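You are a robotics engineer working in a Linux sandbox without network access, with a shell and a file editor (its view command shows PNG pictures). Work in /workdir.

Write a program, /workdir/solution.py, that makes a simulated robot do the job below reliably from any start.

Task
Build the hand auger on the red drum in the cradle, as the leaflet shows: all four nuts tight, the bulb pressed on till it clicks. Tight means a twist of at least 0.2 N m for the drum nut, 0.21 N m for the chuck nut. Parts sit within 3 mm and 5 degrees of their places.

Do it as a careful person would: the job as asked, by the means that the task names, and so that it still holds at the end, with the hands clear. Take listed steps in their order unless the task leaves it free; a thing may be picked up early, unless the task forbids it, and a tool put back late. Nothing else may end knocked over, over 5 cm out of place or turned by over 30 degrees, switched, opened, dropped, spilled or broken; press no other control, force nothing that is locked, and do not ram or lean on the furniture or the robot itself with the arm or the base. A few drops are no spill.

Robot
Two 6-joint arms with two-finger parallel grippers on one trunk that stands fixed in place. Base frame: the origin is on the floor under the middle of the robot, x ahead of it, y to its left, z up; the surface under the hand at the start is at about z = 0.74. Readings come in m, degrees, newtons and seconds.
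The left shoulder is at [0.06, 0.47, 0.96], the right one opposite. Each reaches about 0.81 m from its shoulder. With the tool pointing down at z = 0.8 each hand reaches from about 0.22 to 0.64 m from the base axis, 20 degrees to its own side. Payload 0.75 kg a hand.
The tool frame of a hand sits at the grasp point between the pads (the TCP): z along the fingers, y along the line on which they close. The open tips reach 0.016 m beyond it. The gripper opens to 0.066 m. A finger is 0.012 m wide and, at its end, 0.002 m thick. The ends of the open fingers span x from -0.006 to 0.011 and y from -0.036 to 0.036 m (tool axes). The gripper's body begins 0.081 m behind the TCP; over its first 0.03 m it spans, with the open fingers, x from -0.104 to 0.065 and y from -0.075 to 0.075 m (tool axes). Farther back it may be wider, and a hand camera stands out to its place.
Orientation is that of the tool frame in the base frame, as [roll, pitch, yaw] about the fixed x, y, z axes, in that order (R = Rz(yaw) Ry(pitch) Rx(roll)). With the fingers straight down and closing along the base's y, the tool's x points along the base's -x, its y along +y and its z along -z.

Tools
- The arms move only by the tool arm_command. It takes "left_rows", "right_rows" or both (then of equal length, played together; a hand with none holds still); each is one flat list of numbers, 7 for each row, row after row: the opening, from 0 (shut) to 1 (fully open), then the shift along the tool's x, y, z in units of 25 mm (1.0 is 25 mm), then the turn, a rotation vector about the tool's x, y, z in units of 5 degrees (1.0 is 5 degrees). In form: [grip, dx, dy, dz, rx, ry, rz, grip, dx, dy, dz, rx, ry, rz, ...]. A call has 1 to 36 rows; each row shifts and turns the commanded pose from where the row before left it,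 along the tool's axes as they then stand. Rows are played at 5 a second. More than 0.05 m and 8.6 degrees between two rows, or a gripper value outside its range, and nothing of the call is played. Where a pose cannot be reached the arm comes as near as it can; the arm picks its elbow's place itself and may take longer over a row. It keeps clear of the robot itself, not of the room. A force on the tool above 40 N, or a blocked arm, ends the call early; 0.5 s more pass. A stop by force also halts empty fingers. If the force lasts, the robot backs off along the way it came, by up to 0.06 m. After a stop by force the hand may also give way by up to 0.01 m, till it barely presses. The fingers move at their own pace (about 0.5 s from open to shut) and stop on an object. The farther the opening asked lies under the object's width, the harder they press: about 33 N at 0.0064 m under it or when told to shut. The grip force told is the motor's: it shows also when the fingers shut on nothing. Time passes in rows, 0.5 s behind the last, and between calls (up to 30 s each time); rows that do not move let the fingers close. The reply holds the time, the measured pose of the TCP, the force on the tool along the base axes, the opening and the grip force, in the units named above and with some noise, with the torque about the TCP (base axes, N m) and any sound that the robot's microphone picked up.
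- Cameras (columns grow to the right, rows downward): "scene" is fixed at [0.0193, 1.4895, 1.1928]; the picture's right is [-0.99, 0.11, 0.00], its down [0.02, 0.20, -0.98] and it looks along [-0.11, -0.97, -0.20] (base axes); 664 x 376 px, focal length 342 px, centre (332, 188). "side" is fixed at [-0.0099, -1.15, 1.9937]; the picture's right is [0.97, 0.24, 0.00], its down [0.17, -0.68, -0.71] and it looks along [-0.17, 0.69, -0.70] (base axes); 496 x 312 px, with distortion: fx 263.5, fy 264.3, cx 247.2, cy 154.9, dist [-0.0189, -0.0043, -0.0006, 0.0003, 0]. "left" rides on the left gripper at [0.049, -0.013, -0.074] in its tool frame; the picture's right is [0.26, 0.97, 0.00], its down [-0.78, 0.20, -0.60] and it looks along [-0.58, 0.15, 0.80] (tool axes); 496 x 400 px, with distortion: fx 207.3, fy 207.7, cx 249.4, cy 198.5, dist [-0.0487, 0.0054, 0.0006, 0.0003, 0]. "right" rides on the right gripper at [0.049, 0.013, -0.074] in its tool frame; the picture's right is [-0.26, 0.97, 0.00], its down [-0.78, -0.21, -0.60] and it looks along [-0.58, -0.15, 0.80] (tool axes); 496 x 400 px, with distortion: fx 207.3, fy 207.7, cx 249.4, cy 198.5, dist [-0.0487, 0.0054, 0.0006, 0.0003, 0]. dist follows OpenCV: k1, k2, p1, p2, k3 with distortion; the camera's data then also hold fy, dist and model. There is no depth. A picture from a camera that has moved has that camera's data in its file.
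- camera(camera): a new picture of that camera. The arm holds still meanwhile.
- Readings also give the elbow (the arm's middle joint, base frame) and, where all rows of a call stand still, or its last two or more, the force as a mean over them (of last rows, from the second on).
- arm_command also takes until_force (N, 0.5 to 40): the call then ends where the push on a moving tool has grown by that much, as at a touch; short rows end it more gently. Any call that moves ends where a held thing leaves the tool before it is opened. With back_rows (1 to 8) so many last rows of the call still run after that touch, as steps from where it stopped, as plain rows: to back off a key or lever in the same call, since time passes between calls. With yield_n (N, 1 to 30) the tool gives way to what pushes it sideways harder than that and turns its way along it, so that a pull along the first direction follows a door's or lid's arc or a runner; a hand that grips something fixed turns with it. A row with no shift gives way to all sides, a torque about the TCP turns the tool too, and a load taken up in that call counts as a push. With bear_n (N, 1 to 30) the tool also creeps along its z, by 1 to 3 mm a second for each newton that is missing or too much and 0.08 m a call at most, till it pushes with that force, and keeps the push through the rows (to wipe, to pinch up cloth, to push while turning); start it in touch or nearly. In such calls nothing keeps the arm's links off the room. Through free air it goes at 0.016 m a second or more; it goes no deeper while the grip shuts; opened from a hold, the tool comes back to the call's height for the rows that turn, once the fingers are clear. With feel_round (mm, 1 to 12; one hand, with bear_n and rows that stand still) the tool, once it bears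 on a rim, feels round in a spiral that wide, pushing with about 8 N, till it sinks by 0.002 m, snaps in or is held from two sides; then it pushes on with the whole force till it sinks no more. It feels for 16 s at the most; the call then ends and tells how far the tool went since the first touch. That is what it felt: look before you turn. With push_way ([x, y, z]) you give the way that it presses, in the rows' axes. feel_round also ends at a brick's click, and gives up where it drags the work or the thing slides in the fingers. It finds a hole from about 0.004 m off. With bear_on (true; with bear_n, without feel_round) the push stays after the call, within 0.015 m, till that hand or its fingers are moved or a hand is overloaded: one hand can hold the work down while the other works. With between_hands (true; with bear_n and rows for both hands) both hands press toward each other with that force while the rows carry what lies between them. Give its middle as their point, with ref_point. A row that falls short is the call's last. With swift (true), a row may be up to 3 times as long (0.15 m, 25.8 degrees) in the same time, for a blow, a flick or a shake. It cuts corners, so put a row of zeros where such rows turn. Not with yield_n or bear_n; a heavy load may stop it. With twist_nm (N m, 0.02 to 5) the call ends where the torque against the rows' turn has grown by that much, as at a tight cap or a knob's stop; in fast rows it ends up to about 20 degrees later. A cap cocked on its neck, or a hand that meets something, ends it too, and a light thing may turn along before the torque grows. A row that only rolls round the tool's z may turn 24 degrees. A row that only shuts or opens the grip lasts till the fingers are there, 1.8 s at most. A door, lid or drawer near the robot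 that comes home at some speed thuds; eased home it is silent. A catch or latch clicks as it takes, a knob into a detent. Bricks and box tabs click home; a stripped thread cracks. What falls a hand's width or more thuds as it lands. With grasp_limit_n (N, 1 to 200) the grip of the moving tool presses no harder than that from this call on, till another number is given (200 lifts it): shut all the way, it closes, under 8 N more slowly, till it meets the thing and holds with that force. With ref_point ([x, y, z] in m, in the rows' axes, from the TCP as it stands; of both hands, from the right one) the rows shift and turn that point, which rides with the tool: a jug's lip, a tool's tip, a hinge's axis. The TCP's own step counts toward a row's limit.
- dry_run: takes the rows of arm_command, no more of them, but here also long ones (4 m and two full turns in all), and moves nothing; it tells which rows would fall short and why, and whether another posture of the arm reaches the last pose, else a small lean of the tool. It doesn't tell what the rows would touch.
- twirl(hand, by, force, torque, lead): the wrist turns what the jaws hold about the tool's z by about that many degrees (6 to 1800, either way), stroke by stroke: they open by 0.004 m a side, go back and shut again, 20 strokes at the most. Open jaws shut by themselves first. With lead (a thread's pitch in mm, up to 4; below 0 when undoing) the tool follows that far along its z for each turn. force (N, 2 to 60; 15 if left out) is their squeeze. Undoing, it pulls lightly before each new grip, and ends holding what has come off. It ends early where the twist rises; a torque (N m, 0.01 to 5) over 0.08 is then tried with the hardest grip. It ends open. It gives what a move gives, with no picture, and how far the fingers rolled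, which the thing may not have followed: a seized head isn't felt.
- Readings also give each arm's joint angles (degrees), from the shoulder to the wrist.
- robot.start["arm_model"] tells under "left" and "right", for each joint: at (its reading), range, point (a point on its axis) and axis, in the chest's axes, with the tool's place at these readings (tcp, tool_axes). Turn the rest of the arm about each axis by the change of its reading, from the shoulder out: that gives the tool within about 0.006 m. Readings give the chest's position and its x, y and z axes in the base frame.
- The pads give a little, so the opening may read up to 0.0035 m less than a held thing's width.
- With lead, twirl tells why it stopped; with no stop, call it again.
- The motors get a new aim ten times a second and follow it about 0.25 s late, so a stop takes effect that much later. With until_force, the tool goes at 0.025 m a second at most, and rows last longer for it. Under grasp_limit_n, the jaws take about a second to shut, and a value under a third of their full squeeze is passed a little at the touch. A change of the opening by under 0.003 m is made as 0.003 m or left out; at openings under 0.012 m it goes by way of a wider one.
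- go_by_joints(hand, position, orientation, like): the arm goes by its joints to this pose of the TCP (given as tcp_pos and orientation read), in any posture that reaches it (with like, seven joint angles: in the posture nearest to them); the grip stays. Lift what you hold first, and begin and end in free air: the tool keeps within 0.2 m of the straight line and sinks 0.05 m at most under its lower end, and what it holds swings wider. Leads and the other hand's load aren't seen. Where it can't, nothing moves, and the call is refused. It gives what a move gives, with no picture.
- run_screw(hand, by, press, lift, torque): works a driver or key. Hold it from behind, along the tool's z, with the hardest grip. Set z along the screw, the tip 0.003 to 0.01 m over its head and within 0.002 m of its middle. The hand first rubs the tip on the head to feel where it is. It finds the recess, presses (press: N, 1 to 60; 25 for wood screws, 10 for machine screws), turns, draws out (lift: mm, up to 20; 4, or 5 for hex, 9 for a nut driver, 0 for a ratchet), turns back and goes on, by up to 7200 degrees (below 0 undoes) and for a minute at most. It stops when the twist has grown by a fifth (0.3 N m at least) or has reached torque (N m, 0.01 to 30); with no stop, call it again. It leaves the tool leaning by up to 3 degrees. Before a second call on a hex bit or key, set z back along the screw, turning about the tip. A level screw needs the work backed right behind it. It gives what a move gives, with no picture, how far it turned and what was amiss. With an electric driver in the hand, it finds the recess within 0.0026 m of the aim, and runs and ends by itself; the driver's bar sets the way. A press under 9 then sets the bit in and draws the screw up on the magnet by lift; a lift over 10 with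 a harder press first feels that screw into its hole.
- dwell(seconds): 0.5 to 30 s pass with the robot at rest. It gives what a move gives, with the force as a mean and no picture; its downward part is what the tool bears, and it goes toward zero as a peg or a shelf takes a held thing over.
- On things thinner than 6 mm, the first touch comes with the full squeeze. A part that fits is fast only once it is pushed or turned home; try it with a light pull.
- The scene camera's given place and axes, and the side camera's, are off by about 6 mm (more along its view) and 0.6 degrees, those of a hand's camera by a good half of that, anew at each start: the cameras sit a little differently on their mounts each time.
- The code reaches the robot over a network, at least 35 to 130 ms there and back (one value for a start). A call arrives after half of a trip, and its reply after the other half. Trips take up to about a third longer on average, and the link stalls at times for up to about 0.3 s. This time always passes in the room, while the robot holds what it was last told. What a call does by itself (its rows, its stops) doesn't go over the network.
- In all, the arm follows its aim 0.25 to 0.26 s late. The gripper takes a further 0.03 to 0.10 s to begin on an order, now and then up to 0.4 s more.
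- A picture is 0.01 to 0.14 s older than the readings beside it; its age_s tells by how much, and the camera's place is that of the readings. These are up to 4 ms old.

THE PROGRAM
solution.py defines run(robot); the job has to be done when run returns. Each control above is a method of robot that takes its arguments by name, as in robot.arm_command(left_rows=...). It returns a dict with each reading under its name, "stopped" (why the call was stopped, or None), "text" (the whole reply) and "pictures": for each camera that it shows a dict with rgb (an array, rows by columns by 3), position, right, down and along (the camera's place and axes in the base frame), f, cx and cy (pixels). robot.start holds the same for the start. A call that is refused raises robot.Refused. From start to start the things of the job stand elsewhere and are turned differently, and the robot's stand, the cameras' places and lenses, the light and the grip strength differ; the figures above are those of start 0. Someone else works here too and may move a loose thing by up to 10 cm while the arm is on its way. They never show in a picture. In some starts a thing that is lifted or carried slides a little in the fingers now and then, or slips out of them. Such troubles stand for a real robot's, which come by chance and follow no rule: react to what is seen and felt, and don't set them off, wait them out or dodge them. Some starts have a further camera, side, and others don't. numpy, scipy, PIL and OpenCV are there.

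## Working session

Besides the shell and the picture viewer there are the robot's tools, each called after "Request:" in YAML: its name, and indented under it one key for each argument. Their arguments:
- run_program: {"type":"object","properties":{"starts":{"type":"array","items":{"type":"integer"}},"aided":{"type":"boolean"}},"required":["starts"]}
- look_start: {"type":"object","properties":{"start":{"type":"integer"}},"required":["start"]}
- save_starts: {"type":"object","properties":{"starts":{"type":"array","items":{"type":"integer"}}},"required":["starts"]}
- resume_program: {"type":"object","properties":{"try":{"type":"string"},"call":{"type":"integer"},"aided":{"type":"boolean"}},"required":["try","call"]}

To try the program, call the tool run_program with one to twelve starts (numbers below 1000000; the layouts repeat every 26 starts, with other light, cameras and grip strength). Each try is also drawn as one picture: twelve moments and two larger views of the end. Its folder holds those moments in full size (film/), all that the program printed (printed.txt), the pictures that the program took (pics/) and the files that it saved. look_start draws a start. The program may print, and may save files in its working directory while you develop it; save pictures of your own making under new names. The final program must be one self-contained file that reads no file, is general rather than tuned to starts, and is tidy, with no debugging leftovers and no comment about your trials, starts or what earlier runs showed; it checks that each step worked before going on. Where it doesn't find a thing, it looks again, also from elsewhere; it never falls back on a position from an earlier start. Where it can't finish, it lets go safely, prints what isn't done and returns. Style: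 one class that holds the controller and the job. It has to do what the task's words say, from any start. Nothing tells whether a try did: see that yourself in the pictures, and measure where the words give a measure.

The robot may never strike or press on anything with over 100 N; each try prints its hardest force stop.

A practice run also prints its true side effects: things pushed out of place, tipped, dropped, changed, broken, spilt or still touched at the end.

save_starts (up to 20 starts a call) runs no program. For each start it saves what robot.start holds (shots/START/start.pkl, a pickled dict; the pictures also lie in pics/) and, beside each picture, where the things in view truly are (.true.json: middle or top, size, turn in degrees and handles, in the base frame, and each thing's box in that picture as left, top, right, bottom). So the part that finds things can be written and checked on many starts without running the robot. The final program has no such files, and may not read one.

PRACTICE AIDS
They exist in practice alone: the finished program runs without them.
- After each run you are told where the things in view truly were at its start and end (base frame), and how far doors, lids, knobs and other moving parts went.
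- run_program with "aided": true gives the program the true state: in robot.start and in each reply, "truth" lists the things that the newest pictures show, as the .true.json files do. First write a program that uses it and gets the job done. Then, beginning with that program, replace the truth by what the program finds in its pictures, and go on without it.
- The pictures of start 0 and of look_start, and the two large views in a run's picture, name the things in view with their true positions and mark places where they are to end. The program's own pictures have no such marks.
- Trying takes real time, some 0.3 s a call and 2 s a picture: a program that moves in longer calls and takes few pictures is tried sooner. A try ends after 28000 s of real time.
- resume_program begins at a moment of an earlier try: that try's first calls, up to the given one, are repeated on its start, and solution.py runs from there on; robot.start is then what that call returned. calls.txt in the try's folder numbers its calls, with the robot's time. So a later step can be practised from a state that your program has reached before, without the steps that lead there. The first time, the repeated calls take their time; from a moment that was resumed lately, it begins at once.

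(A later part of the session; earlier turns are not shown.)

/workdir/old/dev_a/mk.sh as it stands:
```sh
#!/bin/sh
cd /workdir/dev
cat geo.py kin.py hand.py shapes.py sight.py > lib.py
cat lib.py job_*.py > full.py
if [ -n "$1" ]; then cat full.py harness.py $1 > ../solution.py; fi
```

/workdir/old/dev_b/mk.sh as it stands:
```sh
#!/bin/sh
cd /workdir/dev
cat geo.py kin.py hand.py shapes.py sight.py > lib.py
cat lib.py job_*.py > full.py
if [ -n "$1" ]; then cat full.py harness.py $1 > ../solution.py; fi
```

```bash
cd /workdir; cut -c1-210 runs/046_start7/out.txt
```

```text
[50 96s 86 9] MARK gauged
[50 96s 86 9] ===== gather
[52 101s 93 11] find ring moved [0. 0. 0.]
[52 101s 93 11]   refine [-3.8 -5.6  0.9] lean [-0.03  0.02] [0.82] err [1.1 0.7 1.2]
[52 101s 95 14] plan ring [623.2  81.4 740.9] left cost 7.2 hold 1 tilt 45 az -66 ('via', array([240., 100., 740.]), array([0., 0., 1.]))
[54 108s 100 14]   refine [-0.5 -1.4  1.8] lean [-0.07  0.07] [0.57] err [0.2 0.4 0.3]
[56 110s 101 14]   refine [-0.1  0.6  0.4] lean [-0.08  0.09] [0.57 0.56] err [0.1 0.3 0.2]
[60 114s 106 14]   grasp [ 0.5  0.3 -0.1] [ 0.09 -0.74 -0.06] 0.81 open 0.0078 30.4 lean [0.44 0.23] true 1
[62 122s 114 14]   grasp [ 0.4  0.1 -0.8] [ 0.12 -0.04 -0.03] 0.88 open 0.0078 31.2 lean [-0.31 -0.14] true 0
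[62 122s 114 14]   bring az -205 q [-55.  54.  67. -22.  97. 148.] turned 175
[66 129s 119 14]   lower [-0.1 -0.4 -0.6] -> [-1.3  3.  -6.8] foot z -63.6 F [-10.6, 15.5, 15.7]
[69 134s 124 16] MARK gather
[69 134s 124 16] ===== coil
[71 143s 128 16] find coil moved [0. 0. 0.]
[71 143s 128 16]   refine [-3.3 -4.8 -2.4] lean [ 0.04 -0.05] [0.65] err [0.3 0.2 0.4]
[71 143s 130 17] plan coil [580.7 297.2 737.6] left cost 0.01 hold 0 tilt 25 az -14 direct
[73 146s 131 17]   refine [-0.7  0.9  1.4] lean [ 0.05 -0.1 ] [0.64] err [0.7 0.3 1.1]
[75 148s 133 18]   refine [-0.1  0.1  0.1] lean [ 0.05 -0.11] [0.62 0.58] err [0.4 0.2 0.5]
[79 153s 137 18]   grasp [-0.3 -0.1 -1.3] [ 0.21 -0.08 -0.1 ] 0.57 open 0.0054 31.5 lean [-0.7   0.18] true 1
[81 158s 140 18]   grasp [-0.1 -0.1  1.1] [-0.26  0.25  0.12] 0.67 open 0.0054 30.9 lean [-0.23 -0.1 ] true 1
[81 158s 140 18]   bring az -40 q [-42.  22.  70.  -0.  62.  -8.] turned -140
[83 160s 142 18]   grasp [ 0.1 -0.   0.4] [-0.05 -0.07  0.02] 0.63 open 0.0054 30.8 lean [ 0.02 -0.31] true 0
[90 168s 148 18]   lower [ 0.2  0.4 -0.1] -> [-1.3  1.7 -2.9] foot z -21.1 F [3.0, -3.5, 3.3]
[93 172s 150 18] MARK coil
[93 172s 150 18] ===== cover
[95 177s 153 18] find cover moved [0. 0. 0.]
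[95 177s 153 19]   refine [-5.3 -2.6  1.8] lean [-0.08  0.22] [0.92] err [0.1 0.1 0.2]
[95 177s 155 20] plan cover [352.9 307.1 741.8] left cost 0.67 hold 0 tilt 45 az -179 direct
[98 188s 161 20]   refine [1.1 0.4 1.1] lean [-0.31 -0.08] [0.86] err [0.2 0.1 0.2]
[100 190s 162 21]   refine [ 0.1 -0.4 -0.4] lean [-0.47 -0.07] [0.78 0.82] err [0.2 0.1 0.1]
[105 196s 166 21]   grasp [-0.1 -0.   0.5] [ 0.21 -0.23  0.01] 0.85 open 0.0243 30.6 lean [-0.37 -0.29] true 0
[107 203s 174 21]   grasp [ 0.1 -0.1 -0. ] [ 0.   -0.07  0.08] 0.83 open 0.0243 30.9 lean [-0.25  0.36] true 0
[107 203s 174 21]   bring az -86 q [-29.  20.  65. -40.  69.  56.] turned 120
[111 211s 184 23]   inspect [-0.8 -0.7  3.5] [-0.1 -0.1 -0.3] cable [-0.1  0.3] part [0.  0.  0.1] [-0.1  0.1 -0.1] wit [-1.2 -1.4  3.3] [0.   0.   0.84 0.78 0.92 0.9 ]
[126 237s 212 23]   lower [-0.4 -0.1  1.4] -> [0.8 0.6 1.5] foot z 77.0 F [2.9, -0.9, 4.0]
[129 243s 216 23]   lower [-0.4 -0.1  1.4] -> [1.2 0.7 1.1] foot z 32.4 F [2.4, -1.3, 4.0]
[131 243s 219 25]   inspect [ 0.1 -0.1  1.1] [ 0.2 -0.2  0.1] cable [-0.5 -0.5] part [ 0.1  0.  -0.1] [ 0.1 -0.1 -0. ] wit [ 0.5 -0.8  0.7] [0.09 0.67 0.82 0.77 0.25 0.89]
[138 254s 229 25]   lower [0.1 0.3 0.4] -> [-0.6  0.3 -0.8] foot z 12.5 F [1.4, -0.4, 3.1]
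[140 257s 232 25]   lower [0.1 0.3 0.4] -> [-0.3  1.3 -4.8] foot z 1.9 F [3.4, 0.7, 8.9]
[143 261s 235 25] MARK cover
[146 272s 240 26]   inspect [-0.3  0.4 -0.5] [ 0.  -0.3  0.4] cable [-0.8 -1.1] part [0.1 0.  1.4] [-0.1  0.1  0.1] [0.81 0.51 0.73] seat 1.4 ([0.469, 0.11, 0.866], 31.0, 0, [0.802, 0.93])
[146 272s 241 26] ===== ring
[148 275s 242 26] find ring moved [ 8. -3.  0.]
[148 275s 242 26]   refine [-5.3 -0.2 -0.6] lean [ 0.   -0.01] [0.85] err [1.1 1.5 1.8]
[148 275s 245 28] plan ring [242.7  96.8 739.4] left cost 0.97 hold 0 tilt 30 az 139 direct
[150 285s 249 28]   refine [-0.8 -0.1 -0.2] lean [-0.04 -0.07] [0.82] err [0.3 0.2 0.3]
[152 287s 251 28]   refine [ 0.1 -0.1  0.4] lean [-0.08 -0.13] [0.8 0.8] err [0.2 0.1 0.2]
[157 292s 255 29]   grasp [-0.1  0.2 -0.1] [ 0.2  -0.19 -0.11] 0.84 open 0.0405 31.1 lean [ 0.19 -0.69] true 0
[160 303s 262 29]   grasp [-0.1 -0.1  0.4] [ 0.02 -0.2  -0.01] 0.82 open 0.0405 31.2 lean [-0.06  0.45] true 1
[160 303s 262 29]   bring az -40 q [-42.  18.  79.   0.  52.  -8.] turned -5
[164 310s 268 30]   inspect [ 0.8 -1.7  0.5] [-0.2 -0.1  0.4] cable [0.8 1.6] part [ 0.2 -0.1 -0.6] [ 0.1  0.3 -0. ] wit [ 0.5 -0.2  0.4] [0.87 0.71 0.74 0.82 0.4  0.85]
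[172 322s 275 30]   lower [-0.2  0.3 -0.2] -> [-1.   0.1 -0.6] foot z 118.0 F [1.9, -2.0, 5.3]
[177 329s 282 30]   lower [-0.2  0.3 -0.2] -> [ 0.1  0.5 -0.9] foot z 64.1 F [3.1, -2.4, 4.7]
[180 333s 285 30] MARK ring
[183 340s 289 30]   inspect [-0.4 -0.6  0.1] [-0.3 -0.1  0.3] cable [0.7 0.8] part [0.1 0.1 1.4] [-0.  0.  0.] [0.78 0.8  0.99] seat 56.1 ([0.474, 0.1, 0.862], -5.0, 0, [0.858, 0.867])
[183 340s 289 30] ===== grip
[186 348s 292 31] find grip moved [0. 0. 0.]
[186 348s 292 31]   refine [-6.3 -2.3 -0.5] lean [-0.07 -0.05] [0.9] err [0.4 0.2 0.5]
[186 348s 293 31] plan grip [ 560.4 -131.8  739.5] right cost 3.91 hold 0 tilt 45 az 106 direct
[188 353s 295 31]   refine [-2.3  1.1  1.4] lean [-0.03 -0.27] [0.89] err [0.1 0.2 0.2]
[190 355s 297 31]   refine [-0.1 -0.2  0.3] lean [ 0.06 -0.23] [0.86 0.77] err [0.1 0.2 0.1]
[197 363s 301 31]   grasp [-1.   0.1  0.1] [ 0.08  0.36 -0.08] 0.78 open 0.0381 30.8 lean [-0.05  0.05] true 0
[199 370s 306 32]   grasp [ 0.1 -0.2  0. ] [-0.16 -0.01  0.17] 0.78 open 0.0381 31.1 lean [-0.2  -0.01] true 1
[199 370s 306 32]   bring az 49 q [56. 43. 41. -4. 47. 10.] turned 145
[203 376s 311 32]   inspect [ 0.8 -0.4 -0.3] [-0.6  0.  -0.1] cable [0. 0.] part [ 0.1 -0.1 -0.1] [-0.1  0.1  0.2] wit [ 2.   0.5 -0.3] [0.79 0.   0.79 0.82 0.   0.93]
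[210 386s 317 32]   lower [ 0.3 -0.5  1.8] -> [0.2 1.1 0.1] foot z 116.5 F [3.2, 4.9, 4.0]
[215 395s 331 32]   lower [ 0.3 -0.5  1.8] -> [-1.5 -1.2 -5.2] foot z 63.9 F [6.1, 7.1, 8.3]
[218 399s 335 32] MARK grip
[218 399s 335 32] ===== handle
[221 407s 340 33]   inspect [-1.2  0.1 -0.1] [-0.1 -0.   0.1] cable [-0.2 -0.3] part [0.  0.  1.7] [-0.   0.1 -0.2] [0.77 0.88 0.83] seat 64.7 ([0.515, 0.125, 0.889], 32.0, 2, [0.864, 0.914])
[228 426s 358 35]   inspect [-0.6 -0.2 -0.1] [-0.2 -0.1  0.3] cable [0.3 0.4] part [ 0.   0.  -0.3] [ 0.  -0.   0.3] [0.8  0.8  0.79] seat 64.4 ([0.442, 0.134, 0.889], 133.0, 2, [0.864, 0.914])
[236 446s 375 37]   inspect [-0.4 -0.5 -0. ] [-0.1 -0.1  0.3] cable [0.2 0.2] part [-0.  -0.   0.6] [ 0.  -0.   1.8] [0.75 0.63 0.8 ] seat 65.0 ([0.448, 0.06, 0.889], -123.0, 2, [0.864, 0.914])
[243 462s 388 38]   inspect [-0.5 -0.4  0.1] [-0.1 -0.2  0.3] cable [0.1 0.1] part [-0.  0. -0.] [ 0.  -0.   0.6] [0.76 0.55 0.83] seat 65.0 ([0.458, 0.055, 0.889], -110.0, 2, [0.864, 0.914])
[243 462s 388 38] MARK handle
[243 462s 388 38] ===== collet
[245 465s 390 38] find collet moved [0. 0. 0.]
[245 465s 390 38]   refine [-4.9 -3.2 -0.7] lean [-0.01  0.  ] [0.96] err [1.  1.2 1.4]
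[245 465s 391 39] plan collet [356.1  54.8 739.3] left cost 3.07 hold 0 tilt 40 az -15 direct
[247 470s 395 39]   refine [ 2.4  1.2 -0.6] lean [ 0. -0.] [0.92] err [0.9 0.2 0.7]
[249 472s 397 39]   refine [-1.5 -0.1  1.3] lean [ 0.01 -0.  ] [0.88 0.72] err [0.5 0.1 0.3]
[253 477s 402 39]   grasp [-0.8  0.1  0.2] [-0.02 -0.31  0.02] 0.83 open 0.0143 31.1 lean [-0.07  0.06] true 0
[256 486s 410 40]   grasp [ 0.1 -0.   0.1] [-0.04 -0.26  0.03] 0.86 open 0.0143 30.9 lean [0.06 0.24] true 0
[256 486s 410 40]   bring az -110 q [-28.  34.  57. -41.  83.  79.] turned 95
[260 495s 419 41]   inspect [-1.1 -1.6  1.4] [-0.1 -0.1  0.5] cable [ 0.8 -0.9] part [-0.   0.  -0.1] [-0.  -0.3  0. ] wit [-0.9 -1.4  0.2] [0.79 0.63 0.86 0.8  0.7  0.55]
[268 507s 432 41]   lower [ 0.1 -0.  -0.1] -> [0.8 0.9 2.3] foot z 167.1 F [0.5, -2.6, 1.5]
[272 513s 443 41]   lower [ 0.1 -0.  -0.1] -> [-0.   0.4 -4.5] foot z 127.8 F [5.6, -1.7, 12.1]
[275 517s 447 41] MARK collet
[278 528s 452 41]   inspect [-1.4 -0.2  0.7] [-0.1 -0.1  0.1] cable [0.1 0.3] part [ 0.  -0.   1.3] [-0.  0.  0.] [0.79 0.93 0.84] seat 127.2 ([0.476, 0.1, 0.937], 97.0, 0, [0.93, 0.944])
[278 528s 452 41] ===== chuck
[281 535s 455 41] find chuck moved [0. 0. 0.]
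[281 535s 455 41]   refine [-6.1 -0.6  0.8] lean [0.01 0.06] [0.83] err [0.4 0.6 0.7]
[281 535s 457 43] plan chuck [305.9 -55.6 749.8] right cost 0.92 hold 0 tilt 45 az 153 direct
[283 543s 461 44]   refine [-1.2 -0.6  1.1] lean [0.01 0.12] [0.81] err [0.2 0.2 0.2]
[285 545s 463 44]   refine [-0.1 -0.1 -0. ] lean [0.06 0.17] [0.81 0.54] err [0.2 0.1 0.1]
[289 550s 466 44]   grasp [-0.2  0.1 -0.2] [-0.23  0.04  0.23] 0.77 open 0.0305 31.4 lean [0.05 0.54] true 1
[291 556s 471 44]   grasp [0.1 0.  0.1] [-0.02  0.76  0.02] 0.75 open 0.0305 31.0 lean [0.66 0.81] true 1
[291 556s 471 44]   bring az 55 q [54. 44. 39.  3. 48. -2.] turned -65
[295 562s 476 45]   inspect [ 0.4 -0.2 -0. ] [-0.1 -0.2  0.1] cable [0. 0.] part [ 0.1 -0.  -0. ] [ 0.1  0.1 -0.1] wit [ 2.   0.2 -0.4] [0.78 0.   0.79 0.74 0.   0.92]
[301 572s 486 45]   lower [-0.   0.3  0.8] -> [-0.1  0.3 -0. ] foot z 138.0 F [7.8, 10.5, 3.1]
[304 578s 494 45]   lower [-0.   0.3  0.8] -> [ -1.8  -2.1 -10.3] foot z 116.8 F [7.9, 10.7, 11.9]
[307 582s 497 45] MARK chuck
[310 590s 502 46]   inspect [-1.   0.9  0.7] [-0.   0.   0.3] cable [-0.5 -0.7] part [0.1 0.1 7. ] [-0.  0. -0.] [0.75 0.8  0.78] seat 117.5 ([0.476, 0.101, 0.938], -63.0, 0, [0.92, 0.956])
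[310 590s 502 46] ===== screw
[310 590s 502 46]   plan pinch 1.39 left 25 [  48. -132.]
[313 599s 506 47]   inspect [ 1.9 -0.2  0.8] [-0.3 -0.5  0.2] cable [-0.4  0.2] part [-0.   0.   0.2] [-0.1  0.  -0. ] [0.84 0.35 0.92] seat 117.7 ([0.476, 0.101, 0.938], -63.0, 0, [0.92, 0.956])
[326 616s 528 47]   stroke [ 0.06  0.   -0.01 -0.1  -0.18 -0.07 -0.14 -0.11 -0.09 -0.1 ] open 0.0308
[330 628s 534 47]   inspect [0.7 0.5 0.8] [-0.3 -0.4 -0.4] cable [ 0.1 -0.1] part [-0.1  0.  -0.9] [-0.1  0.   0. ] [0.86 0.47 0.93] seat 116.9 ([0.474, 0.101, 0.938], 117.0, 0, [0.92, 0.956])
[342 644s 557 47]   stroke [ 0.06 -0.01 -0.01 -0.02 -0.25 -0.12 -0.14 -0.13 -0.08 -0.14] open 0.0308
[346 656s 564 48]   inspect [ 1.2 -0.4  0.4] [-0.3 -0.4 -0.4] cable [-0.8  0.5] part [-0.1  0.1 -0.5] [-0.1 -0.   0. ] [0.81 0.63 0.9 ] seat 116.4 ([0.475, 0.1, 0.937], -62.0, 0, [0.919, 0.955])
[358 672s 588 48]   stroke [ 0.05  0.01 -0.05 -0.11 -0.09 -0.1  -0.15 -0.18 -0.11 -0.1 ] open 0.0308
[362 684s 595 48]   inspect [1.  0.2 0.8] [-0.3 -0.3 -0.8] cable [-0.  0.] part [-0.2  0.  -1. ] [-0.1 -0.   0. ] [0.83 0.54 0.94] seat 115.4 ([0.475, 0.101, 0.936], 119.0, 0, [0.918, 0.954])
[375 701s 624 48]   stroke [ 0.08  0.06 -0.11 -0.12 -0.2  -0.24 -0.18 -0.13 -0.09 -0.16] open 0.0308
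[379 713s 630 49]   inspect [1.6 0.1 0.8] [-0.3 -0.4 -0.7] cable [ 0.5 -0.5] part [-0.2  0.1 -0.9] [-0.1 -0.   0. ] [0.84 0.38 0.93] seat 114.6 ([0.475, 0.101, 0.935], -61.0, 0, [0.917, 0.953])
[392 730s 656 49]   stroke [ 0.07  0.01 -0.01 -0.05 -0.19 -0.16 -0.16 -0.12 -0.1  -0.17] open 0.0308
[396 742s 662 49]   inspect [ 2.  -0.3  0.7] [-0.3 -0.4 -0.6] cable [-0.4  0.2] part [-0.1 -0.  -0.7] [-0.1 -0.  -0. ] [0.83 0.47 0.94] seat 113.9 ([0.476, 0.1, 0.935], 119.0, 0, [0.917, 0.953])
[408 758s 695 49]   stroke [-0.03 -0.02 -0.09 -0.07 -0.08 -0.11 -0.13 -0.11 -0.06 -0.11] open 0.0308
[412 770s 704 50]   inspect [2.3 0.3 0.7] [-0.3 -0.4 -0.5] cable [ 0.1 -0.2] part [-0.1  0.  -0.7] [-0.1 -0.   0. ] [0.84 0.48 0.92] seat 113.1 ([0.476, 0.101, 0.934], -58.0, 0, [0.916, 0.952])
[424 786s 733 50]   stroke [ 0.07  0.07 -0.13 -0.16 -0.16 -0.12 -0.16 -0.12 -0.13 -0.11] open 0.0308
[428 798s 740 50]   inspect [ 1.8 -0.8  1. ] [-0.3 -0.4 -0.5] cable [-0.1  0. ] part [-0.1 -0.  -0.8] [-0.1 -0.  -0. ] [0.83 0.34 0.91] seat 112.4 ([0.476, 0.1, 0.933], 122.0, 0, [0.915, 0.951])
[440 814s 771 51]   stroke [-0.13 -0.03 -0.14 -0.08 -0.11 -0.11 -0.16 -0.1  -0.05  0.15] open 0.0308
[444 826s 777 51]   inspect [ 1.7 -0.4  1.2] [-0.4 -0.4 -0.9] cable [ 0. -0.] part [-0.1  0.  -0.7] [-0.1 -0.  -0. ] [0.86 0.46 0.92] seat 111.7 ([0.476, 0.1, 0.933], -57.0, 0, [0.915, 0.951])
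[456 842s 806 51]   stroke [0.11 0.14 0.19 0.12 0.22 0.12 0.15 0.17 0.23 0.23] open 0.0308
[460 854s 812 52]   inspect [ 1.3 -1.   0.9] [-0.3 -0.4 -2.4] cable [ 0.8 -0.5] part [-0.1  0.  -0.1] [-0.1 -0.1 -0. ] [0.82 0.36 0.92] seat 111.6 ([0.475, 0.1, 0.932], -106.0, 0, [0.914, 0.95])
[472 869s 839 52]   stroke [0.33 0.31 0.19 0.12 0.13 0.28 0.19 0.23 0.16 0.08] open 0.0311
[476 881s 845 52]   inspect [ 1.3 -0.8  1. ] [-0.3 -0.4 -2.2] cable [ 0.1 -0.1] part [-0.1 -0.  -0. ] [-0.1 -0.  -0. ] [0.84 0.43 0.93] seat 111.5 ([0.475, 0.1, 0.932], -115.0, 0, [0.914, 0.95])
[476 881s 845 52] MARK screw
[476 881s 845 52] ===== bulb
[478 888s 848 53] find bulb moved [0. 0. 0.]
[478 888s 848 53]   refine [-5.7 -2.8 -0.7] lean [-0.05  0.  ] [0.81] err [0.8 1.1 1.3]
[478 888s 849 54] plan bulb [339.3   2.2 739.3] left cost 0.43 hold 0 tilt 35 az 42 direct
[480 895s 853 54]   refine [1.9 3.6 1. ] lean [-0.09  0.03] [0.63] err [0.6 0.7 0.8]
[482 897s 854 54]   refine [-1.5 -2.5  0.8] lean [-0.12  0.07] [0.64 0.65] err [0.3 0.3 0.3]
[489 905s 859 54]   grasp [ 0.5 -0.4 -0.7] [ 0.09  0.24 -0.06] 0.68 open 0.0213 31.0 lean [-0.09 -0.28] true 0
[491 912s 863 55]   grasp [-0.3  0.2  1.2] [-0.03 -0.41  0.02] 0.77 open 0.0213 31.3 lean [-0.08 -0.07] true 1
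[491 912s 863 55]   bring az -40 q [-42.  15.  82.   1.  47.  -9.] turned 95
[495 918s 869 56]   inspect [ 0.1 -1.6  0.9] [-0.1  0.  -2.3] cable [0.1 0.4] part [ 0.1  0.  -0.1] [ 0.  -0.2 -0. ] wit [ 0.4 -0.3  0.1] [0.63 0.51 0.77 0.79 0.74 0.66]
[502 929s 877 56]   lower [ 0.   0.1 -1.3] -> [-0.7  0.3  1. ] foot z 170.8 F [4.9, -2.5, 5.2]
[503 931s 879 56]    push 4 [-0.5 -0.3 -1.6] [1.5, -0.7, 8.5] []
[504 932s 881 56]    push 8 [ 0.3 -0.3  0.7] [7.4, -7.0, 19.2] []
  [505] heard: snap
[505 934s 883 56]    push 12 [ 0.6 -1.1  9.2] [2.5, -2.9, 18.9] ['heard: snap']
[506 935s 886 56]    push 16 [ 5.  -4.5 26.4] [-0.2, -0.1, 25.9] []
  [507] stopped: stopped in row 4 (left hand): the force on the tool passed its limit at 42 N (the readings are from after the stop); the commanded pose is now the mea
Traceback (most recent call last):
  File "solution.py", line 1676, in attempt
    try: f(*a)
         ~^^^^
  File "solution.py", line 1386, in press_bulb
    self.drive(arm, [(q, -UP * (force - 2)), (q, -UP * force)], 2)
    ~~~~~~~~~~^^^^^^^^^^^^^^^^^^^^^^^^^^^^^^^^^^^^^^^^^^^^^^^^^^^^
  File "solution.py", line 757, in drive
    return self.play(arm, aims + aims[-1:] * rest, **options)
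           ~~~~~~~~~^^^^^^^^^^^^^^^^^^^^^^^^^^^^^^^^^^^^^^^^^
  File "solution.py", line 739, in play
    raise Trouble(f'the {thing.kind.name} slipped out of the fingers')
<run_path>.Trouble: the bulb slipped out of the fingers
Traceback (most recent call last):
  File "solution.py", line 1663, in run
    try: main(j)
         ~~~~^^^
  File "solution.py", line 1691, in main
    attempt(j,'bulb',j.press_bulb,bulb); j.view_work(bulb)
    ~~~~~~~^^^^^^^^^^^^^^^^^^^^^^^^^^^^
  File "solution.py", line 1676, in attempt
    try: f(*a)
         ~^^^^
  File "solution.py", line 1386, in press_bulb
    self.drive(arm, [(q, -UP * (force - 2)), (q, -UP * force)], 2)
    ~~~~~~~~~~^^^^^^^^^^^^^^^^^^^^^^^^^^^^^^^^^^^^^^^^^^^^^^^^^^^^
  File "solution.py", line 757, in drive
    return self.play(arm, aims + aims[-1:] * rest, **options)
           ~~~~~~~~~^^^^^^^^^^^^^^^^^^^^^^^^^^^^^^^^^^^^^^^^^
  File "solution.py", line 739, in play
    raise Trouble(f'the {thing.kind.name} slipped out of the fingers')
<run_path>.Trouble: the bulb slipped out of the fingers
[507 936s 888 56] end
```

```bash
cd /workdir && f(){ grep -v "^  File\|^    [a-z~^]\|^     *[~^]\|^Traceback" runs/046_start$1/out.txt | cut -c1-200; }; echo 0; f 0 | tail -12; echo 13; f 13 | tail -14; echo 15; f 15 | sed -n '2,24p'; f 15 | tail -12; echo 20; f 20 | tail -22
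```

```text
0
[170 302s 263 30]   refine [-0.6 -0.7  1. ] lean [-0.06  0.03] [0.92] err [0.2 0.2 0.3]
[172 303s 264 30]   refine [ 0.1  0.1 -0.1] lean [-0.24  0.02] [0.92 0.86] err [0.1 0.1 0.1]
[176 308s 268 30]   grasp [-0.3  0.  -0.2] [-0.18  0.13 -0.13] 0.87 open 0.0378 33.2 lean [-0.79 -0.54] true 0
[179 317s 274 31]   grasp [-0.1  0.1 -0.1] [ 0.02  0.31 -0.13] 0.8 open 0.0378 32.5 lean [-0.69 -0.13] true 2
[179 317s 274 31]   bring az -205 q [  58.   52.   57.   25.   76. -106.] turned 0
[183 325s 278 31]   lower [ 0.5  0.5 -0.8] -> [-0.6 -4.7 -7.9] foot z -62.3 F [2.3, 0.5, 9.1]
  [185] heard: thud, thud
[189 338s 284 31] find grip moved [ 162.2  203.8 -724. ]
[189 338s 284 31]   refine [0. 0. 0.] lean [56.87 -6.98] [0.2] err [2.7 4.6 2. ]
<run_path>.Trouble: there is no way to grip the grip
<run_path>.Trouble: there is no way to grip the grip
[189 338s 284 31] end
13
[84 145s 122 20]   refine [0. 0. 0.] lean [-0.02  0.3 ] [0.43] err [0.8 0.3 1.3]
[86 147s 123 20] find coil moved [-4.6  2.8 -1.9]
[86 147s 123 20]   refine [ 5.  -2.8  2.1] lean [-0.06  0.29] [0.5] err [0.4 0.3 0.6]
[86 147s 125 22] plan coil [584.  305.2 742.1] left cost 0.01 hold 0 tilt 25 az -18 direct
[88 150s 127 22]   refine [ 2.8 -2.4 -2.7] lean [-0.    0.48] [0.46] err [0.9 0.3 1.5]
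[90 152s 129 22]   refine [0. 0. 0.] lean [-0.    0.48] [0.35 0.45] err [0.6 0.2 0.8]
[93 156s 131 22] find coil moved [-7.9  5.2  0.6]
[93 156s 131 22]   refine [ 4.5 -2.8  1.9] lean [-0.03  0.35] [0.49] err [0.4 0.3 0.6]
[93 156s 132 23] plan coil [583.5 305.2 741.9] left cost 0.01 hold 0 tilt 25 az -18 direct
[95 159s 133 23]   refine [ 3.4 -2.5 -1.9] lean [0.04 0.53] [0.48] err [1.  0.4 1.6]
[97 161s 135 23]   refine [0. 0. 0.] lean [0.04 0.53] [0.3  0.47] err [0.5 0.2 0.8]
<run_path>.Trouble: the coil could not be picked up
<run_path>.Trouble: the coil could not be picked up
[98 163s 136 23] end
15
[50 93s 81 9] ===== gather
[53 103s 91 12] find grip moved [0. 0. 0.]
[53 103s 91 12]   refine [ 0.4  0.8 -0.2] lean [0.   0.04] [0.85] err [0.9 0.6 0.9]
[53 103s 93 13] plan grip [725.3 -88.3 739.8] right cost 5.33 hold 2 tilt 40 az 58 ('via', array([240., 100., 740.]), array([0., 0., 1.]))
[55 108s 96 14]   refine [-0.2  1.4  0.6] lean [0.03 0.08] [0.8] err [0.5 0.8 0.3]
[57 110s 98 14]   refine [0.3 0.4 0. ] lean [0.16 0.27] [0.81 0.78] err [0.4 0.5 0.2]
[64 117s 103 14]   grasp [-2.4  0.3 -0.4] [-0.04  0.68  0.08] 0.8 open 0.0232 22.7 lean [1.16 1.31] true 0
[66 124s 109 14]   grasp [ 0.1  0.2 -0.5] [-0.13 -0.01 -0.13] 0.76 open 0.0232 23.0 lean [-0.4  -0.13] true 1
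[66 124s 109 14]   bring az -240 q [  52.   41.   89.   53.   46. -107.] turned 0
[70 131s 114 14]   lower [-0.6 -0.3 -1.1] -> [-2.  -3.7 -9.6] foot z -59.3 F [-7.3, -11.0, 13.3]
[76 146s 123 15] find bulb moved [0. 0. 0.]
[76 146s 123 16]   refine [ 2.6 -1.3 -0.2] lean [-0.02 -0.02] [0.57] err [1.3 0.8 1.4]
[76 146s 125 16] plan bulb [615.6  60.7 739.8] left cost 5.65 hold 1 tilt 30 az -26 ('via', array([240., -20., 740.]), array([0., 0., 1.]))
[78 150s 127 16]   refine [0. 0. 0.] lean [-0.02 -0.02] [0.44] err [0.7 0.3 1.1]
[80 152s 129 16] find bulb moved [-2.6  1.3  0.2]
[80 152s 129 16]   refine [ 2.6 -1.5 -0.2] lean [-0.02 -0.  ] [0.55] err [1.3 0.8 1.5]
[80 152s 130 17] plan bulb [615.6  60.5 739.8] left cost 5.66 hold 1 tilt 30 az -26 ('via', array([240., -20., 740.]), array([0., 0., 1.]))
[82 156s 132 17]   refine [ 0.5 -0.1  0.6] lean [-0.03 -0.02] [0.48] err [0.7 0.3 1. ]
[84 158s 133 17]   refine [0. 0. 0.] lean [-0.03 -0.02] [0.48 0.05] err [0.6 0.3 0.6]
[87 162s 136 18] find bulb moved [ 24.8 -50.8   5.9]
[87 162s 136 18]   refine [0. 0. 0.] lean [ 49.01 -28.3 ] [0.3] err [2.1 1.5 1.8]
[87 162s 136 18] there is no way to grip the bulb
[87 162s 136 18] MARK gather
[290 544s 449 48] find chuck moved [-1.1 -0.4 -0.5]
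[290 544s 449 48]   refine [1.5 0.  0.2] lean [0.01 0.03] [0.46] err [1.  0.8 1.1]
[290 544s 451 50] plan chuck [367.5 164.  740.2] left cost 0.67 hold 0 tilt 40 az 41 direct
[292 552s 454 50]   refine [0.8 0.9 1.2] lean [-0.05  0.08] [0.46] err [0.4 0.4 0.4]
[294 554s 455 50]   refine [0. 0. 0.] lean [-0.05  0.08] [0.39 0.41] err [0.2 0.2 0.1]
[297 562s 459 50] find chuck moved [-2.3 -0.9 -1.4]
[297 562s 459 50]   refine [1.1 0.1 0.2] lean [0.01 0.02] [0.5] err [0.8 0.7 1. ]
[297 562s 461 52] plan chuck [367.1 164.1 740.2] left cost 0.67 hold 0 tilt 40 az 41 direct
[299 570s 465 52]   refine [0. 0. 0.] lean [0.01 0.02] [0.34] err [0.5 0.4 0.5]
<run_path>.Trouble: the chuck could not be picked up
<run_path>.Trouble: the chuck could not be picked up
[299 570s 465 52] end
20
[204 369s 305 31] find collet moved [0. 0. 0.]
[204 369s 305 32]   refine [-3.2 -5.6 -1.3] lean [-0. -0.] [0.72] err [1.5 0.3 1.7]
[204 369s 305 32] plan collet [ 698.8 -270.6  738.7] right cost 1.57 hold 0 tilt 30 az 17 direct
[206 371s 307 32]   refine [ 1.2 -0.3 -1.4] lean [ 0.01 -0.01] [0.83] err [0.9 0.2 1. ]
[208 373s 309 32]   refine [-1.  -0.1  1.4] lean [ 0.02 -0.03] [0.77 0.61] err [0.4 0.1 0.4]
[212 378s 312 32]   grasp [-1.3  0.   0.4] [-0.05  0.09  0.03] 0.7 open 0.0144 26.8 lean [0.4  0.08] true 0
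[214 384s 317 32]   grasp [-0.2 -0.   0.3] [ 0.01  0.04 -0.  ] 0.75 open 0.0144 27.2 lean [0.23 0.47] true 0
[214 384s 317 32]   bring az 45 q [49. 34. 53. -0. 62.  2.] turned -10
[218 389s 322 33]   inspect [ 0.4 -1.1  1.2] [-0.1 -0.2 -0.2] cable [0.4 0.2] part [-0. -0.  0.] [-0.  -0.1  0. ] wit [ 1.   0.2 -0.1] [0.77 0.69 0.68 0.78 1.   0.07]
[222 395s 327 33]   lower [ 0.1 -0.3  0. ] -> [  0.1  -0.5 -15.3] foot z 184.5 F [4.1, 5.3, 4.5]
[225 396s 330 34]   inspect [ 0.4 -1.1  0.5] [-0.1 -0.2 -0.3] cable [0.  0.2] part [-0.1 -0.   0.2] [-0.   0.1  0. ] wit [ 0.8  0.2 -1. ] [0.81 0.75 0.78 0.78 0.9  0.32]
[230 405s 338 34]   lower [ 0.1  0.  -0.9] -> [-0.5 -0.1 -1.5] foot z 170.0 F [2.5, 3.5, 2.7]
[235 413s 349 34]   lower [ 0.1  0.  -0.9] -> [-0.5 -1.5 -3.1] foot z 125.6 F [8.4, 10.4, 11.9]
[238 418s 355 34] MARK collet
[241 424s 359 34]   inspect [ 0.3 -1.   0.4] [-0.4 -0.   0.3] cable [-0.4  0.3] part [-0.   0.   0.5] [-0. -0.  0.] [0.76 0.67 0.72] seat 126.4 ([0.474, -0.003, 0.937], -11.0, 0, [0.93, 0.944])
[241 424s 359 34] ===== chuck
  [243] short: ["right hand out of reach, approached as far as the arm can: row 25 (row 25: the arm would meet the robot's body; short by 0.009 m and 6.0 degrees)"]
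  [244] short: ["right hand out of reach, approached as far as the arm can: row 3 (row 3: the arm would meet the robot's body; short by 0.008 m and 6.0 degrees)"]
  [245] short: ["right hand out of reach, approached as far as the arm can: row 3 (row 3: the arm would meet the robot's body; short by 0.008 m and 6.0 degrees)"]
<run_path>.Trouble: the arm does not get where it should
<run_path>.Trouble: the arm does not get where it should
[245 441s 368 34] end
```

```bash
cd /workdir && f(){ grep -v "^  File\|^    [a-z~^]\|^     *[~^]\|^Traceback" runs/046_start$1/out.txt | cut -c1-170; }; f 18 | grep -n "stopped\|=====\|heard\|plan"; f 18 | tail -42
```

```text
2:[50 95s 83 9] ===== gather
4:[50 95s 91 14] ===== coil
7:[52 102s 97 15] plan coil [562.  358.5 739.6] left cost 0.02 hold 0 tilt 25 az -17 direct
16:[74 131s 121 16] ===== cover
19:[76 136s 126 18] plan cover [374.5 381.  740.9] left cost 0.67 hold 0 tilt 45 az 122 direct
33:[130 240s 221 24] ===== ring
36:[132 242s 225 26] plan ring [339.7 214.1 739.8] left cost 0.99 hold 0 tilt 45 az 66 direct
47:[164 311s 272 28] ===== grip
50:[166 314s 274 29] plan grip [615.9 153.5 739.1] left cost 3.29 hold 0 tilt 45 az -87 direct
60:[195 362s 313 30] ===== handle
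64:[204 386s 328 33] ===== collet
67:[207 395s 334 34] plan collet [566.1 -28.2 739. ] right cost 4.57 hold 0 tilt 30 az 47 ('via', array([240.,   0., 740.]), array([0., 0., 1.]))
76:[228 439s 365 36] plan collet [244.1  -0.8 740.5] left cost 1.53 hold 0 tilt 35 az 173 direct
87:[261 497s 421 37] ===== chuck
90:[263 499s 424 39] plan chuck [519.  12. 740.] right cost 3.51 hold 0 tilt 30 az 64 ('via', array([240.,   0., 740.]), array([0., 0., 1.]))
99:[287 555s 461 42] plan chuck [242.6   0.4 740.5] left cost 0.51 hold 0 tilt 35 az 170 direct
110:[319 613s 501 44] ===== screw
111:[319 613s 501 44]   plan pinch 1.33 left 25 [  70. -110.]
136:[492 910s 846 50] ===== bulb
139:[495 919s 852 53] plan bulb [269.5 -87.4 740.2] left cost 0.34 hold 0 tilt 40 az -141 direct
154:  [538] stopped: stopped in row 3 (left hand): the force on the tool passed its limit at 51 N (the readings are from after the stop); the commanded pose is now the mea
156:  [539] stopped: stopped in row 5 (left hand): the force on the tool passed its limit at 44 N (the readings are from after the stop); the commanded pose is now the mea
158:  [540] stopped: stopped in row 5 (left hand): the force on the tool passed its limit at 40 N (the readings are from after the stop); the commanded pose is now the mea
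[404 763s 660 47]   inspect [1.2 0.8 0.7] [-0.1  0.2 -0.6] cable [-1.5  0.4] part [ 0.1  0.  -0.6] [-0.  0.  0.] [0.8  0.38 0.81] seat 114.6 ([0.475, 0.151, 0.935], 121.0
[416 778s 689 47]   stroke [ 0.11  0.06  0.07  0.01 -0.01 -0.12 -0.14 -0.19 -0.1  -0.17] open 0.0309
[420 790s 697 48]   inspect [1.  0.8 0.8] [-0.1  0.2 -0.5] cable [-1.5  0.3] part [ 0.1  0.  -0.6] [0. 0. 0.] [0.79 0.15 0.76] seat 114.0 ([0.475, 0.151, 0.934], -57.0, 0
[432 806s 728 48]   stroke [-0.03  0.06  0.01  0.01 -0.04 -0.09 -0.2  -0.18 -0.14 -0.13] open 0.0309
[436 818s 735 48]   inspect [1.3 0.5 0.7] [-0.1  0.2 -0.6] cable [-0.8  0.2] part [ 0.1  0.1 -0.7] [-0. -0.  0.] [0.84 0.28 0.82] seat 113.3 ([0.475, 0.151, 0.933], 125.0
[449 834s 764 48]   stroke [-0.05 -0.02  0.05  0.04 -0.04 -0.06 -0.17 -0.1  -0.09 -0.02] open 0.0306
[453 846s 771 49]   inspect [ 2.  -0.1  1.1] [-0.1  0.3 -0.5] cable [-0.7  0.2] part [ 0.1  0.1 -0.8] [-0.  0.  0.] [0.86 0.19 0.79] seat 112.5 ([0.476, 0.15, 0.933], -53
[465 862s 799 49]   stroke [0.06 0.23 0.21 0.21 0.27 0.24 0.21 0.17 0.21 0.21] open 0.0309
[469 874s 806 49]   inspect [ 1.6 -0.9  0.8] [-0.1  0.2 -1.9] cable [ 0.3 -0.1] part [ 0.   0.  -0.2] [-0.  0.  0.] [0.85 0.32 0.81] seat 112.4 ([0.475, 0.15, 0.932], -11
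[481 890s 832 49]   stroke [0.27 0.3  0.27 0.21 0.23 0.28 0.15 0.27 0.1  0.17] open 0.0303
[485 902s 837 50]   inspect [ 1.4 -1.2  0.9] [-0.1  0.3 -1.5] cable [-0.1  0. ] part [ 0.1  0.  -0.2] [-0.  0. -0.] [0.84 0.26 0.85] seat 112.1 ([0.475, 0.149, 0.932], -1
[489 908s 843 50]   stroke [0.38] open 0.0309
[492 910s 846 50]   inspect [ 1.3 -0.9  0.9] [-0.1  0.2 -1.9] cable [-0.3  0. ] part [0.1 0.1 0.3] [-0.  0.  0.] [0.84 0.32 0.82] seat 112.4 ([0.475, 0.15, 0.932], -121.0
[492 910s 846 50] MARK screw
[492 910s 846 50] ===== bulb
[495 919s 850 50] find bulb moved [0. 0. 0.]
[495 919s 850 50]   refine [-0.5  0.6  0.2] lean [ 0. -0.] [0.75] err [1.1 1.5 1.9]
[495 919s 852 53] plan bulb [269.5 -87.4 740.2] left cost 0.34 hold 0 tilt 40 az -141 direct
[498 931s 857 53]   refine [ 0.5 -4.2  4.2] lean [ 0.04 -0.04] [0.68] err [0.5 0.6 0.6]
[500 933s 858 53]   refine [-1.1 -1.3 -0.4] lean [ 0.02 -0.06] [0.72 0.7 ] err [0.3 0.3 0.2]
[504 937s 861 53]   grasp [-0.  -0.4  0.4] [ 0.09  0.36 -0.08] 0.69 open 0.0213 29.7 lean [ 0.07 -0.88] true 1
[506 945s 866 53]   grasp [-0.3 -0.1  0.6] [ 0.38 -0.22 -0.33] 0.63 open 0.021 30.5 lean [0.74 0.64] true 3
[506 945s 866 53]   bring az -40 q [-38.   8.  94.   0.  39.   3.] turned -50
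[510 951s 872 54]   inspect [ 1.3 -1.  -0.8] [-0.   0.2 -2.2] cable [0.2 0.6] part [ 0.1 -0.1 -0.4] [ 0.1 -0.  -0.1] wit [ 2.7 -0.4 -1.1] [0.89 0.33 0.6  0.84 0.21 0.77]
[515 959s 879 54]   lower [ 0.2 -0.  -0. ] -> [-2.5  1.6 -6.1] foot z 176.4 F [3.2, -4.7, 10.0]
[518 960s 882 55]   inspect [ 0.8 -0.6 -0. ] [-0.1  0.1 -2.1] cable [0.2 0.2] part [ 0.  -0.1 -0.2] [ 0.1  0.2 -0.1] wit [ 1.5  0.2 -0.3] [0.85 0.32 0.63 0.81 0.18 0.43]
[525 970s 888 55]   lower [ 0.3  1.  -0.9] -> [-2.   0.2 -4.2] foot z 175.2 F [-0.8, 1.6, 8.9]
[528 971s 891 56]   inspect [ 0.6 -0.4  0.4] [-0.1  0.  -2.1] cable [-0.1  0.1] part [ 0.3  0.5 -0.2] [-0.  0.  0.] wit [1.  0.3 0.4] [0.84 0.59 0.53 0.84 0.15 0.43]
[534 979s 896 56]   lower [ 0.2 -0.3 -0.8] -> [-0.8 -0.8  0.2] foot z 171.2 F [10.6, -8.6, 0.1]
[535 980s 897 56]    push 4 [1.2 0.1 1.6] [1.3, -0.9, 4.4] []
[536 982s 898 56]    push 8 [ 6.3 -3.1 14.6] [1.0, -1.5, 4.3] []
[537 984s 901 56]    push 12 [ 9.3 -5.4 43.4] [-2.2, 0.1, 11.7] []
  [538] stopped: stopped in row 3 (left hand): the force on the tool passed its limit at 51 N (the readings are from after the stop); the commanded pose is now the mea
[538 985s 903 56]    push 16 [ 6.8 -4.9 46. ] [-8.4, 6.6, -1.0] []
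  [539] stopped: stopped in row 5 (left hand): the force on the tool passed its limit at 44 N (the readings are from after the stop); the commanded pose is now the mea
[539 986s 906 56]    push 20 [ 8.5 -8.3 49.7] [-0.7, 1.2, 1.7] []
  [540] stopped: stopped in row 5 (left hand): the force on the tool passed its limit at 40 N (the readings are from after the stop); the commanded pose is now the mea
[540 988s 908 56]    push 24 [ 14.6 -12.   70. ] [-3.5, 1.5, -7.1] []
[541 990s 910 56]    push 28 [ 33.9 -24.4 148.5] [-3.1, 1.6, 3.0] []
<run_path>.Trouble: a way is out of reach
<run_path>.Trouble: a way is out of reach
[541 990s 910 56] end
```

```bash
cd /workdir; ls; ls dev; wc -l dev/*.py; cat dev/mk.sh
```

```text
dev
old
pics
runs
shots
solution.py
start0
tmp
__pycache__
base.py
dbg.py
e1.py
e10.py
e11.py
e12.py
e13.py
e2.py
e3.py
e4.py
e5.py
e6.py
e7.py
e8.py
e9.py
full.py
geo.py
hand.py
harness.py
harness_old.py
job_0.py
job_1.py
job_2.py
job_3.py
job_4.py
kin.py
lib.py
mk.sh
shapefit.py
shapes.py
sight.py
space.py
t1.py
    74 dev/base.py
    34 dev/dbg.py
    27 dev/e1.py
    17 dev/e10.py
    18 dev/e11.py
     8 dev/e12.py
    26 dev/e13.py
    18 dev/e2.py
    16 dev/e3.py
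    15 dev/e4.py
    20 dev/e5.py
    29 dev/e6.py
     9 dev/e7.py
    21 dev/e8.py
    20 dev/e9.py
  1533 dev/full.py
   313 dev/geo.py
    84 dev/hand.py
   132 dev/harness.py
   211 dev/harness_old.py
   315 dev/job_0.py
   226 dev/job_1.py
   197 dev/job_2.py
   132 dev/job_3.py
     8 dev/job_4.py
    74 dev/kin.py
   655 dev/lib.py
    45 dev/shapefit.py
   118 dev/shapes.py
    29 dev/sight.py
    37 dev/space.py
    59 dev/t1.py
  4520 total
#!/bin/sh
cd /workdir/dev
cat geo.py kin.py hand.py space.py shapes.py sight.py > lib.py
cat lib.py job_*.py > full.py
if [ -n "$1" ]; then cat full.py harness.py $1 > ../solution.py; fi
```

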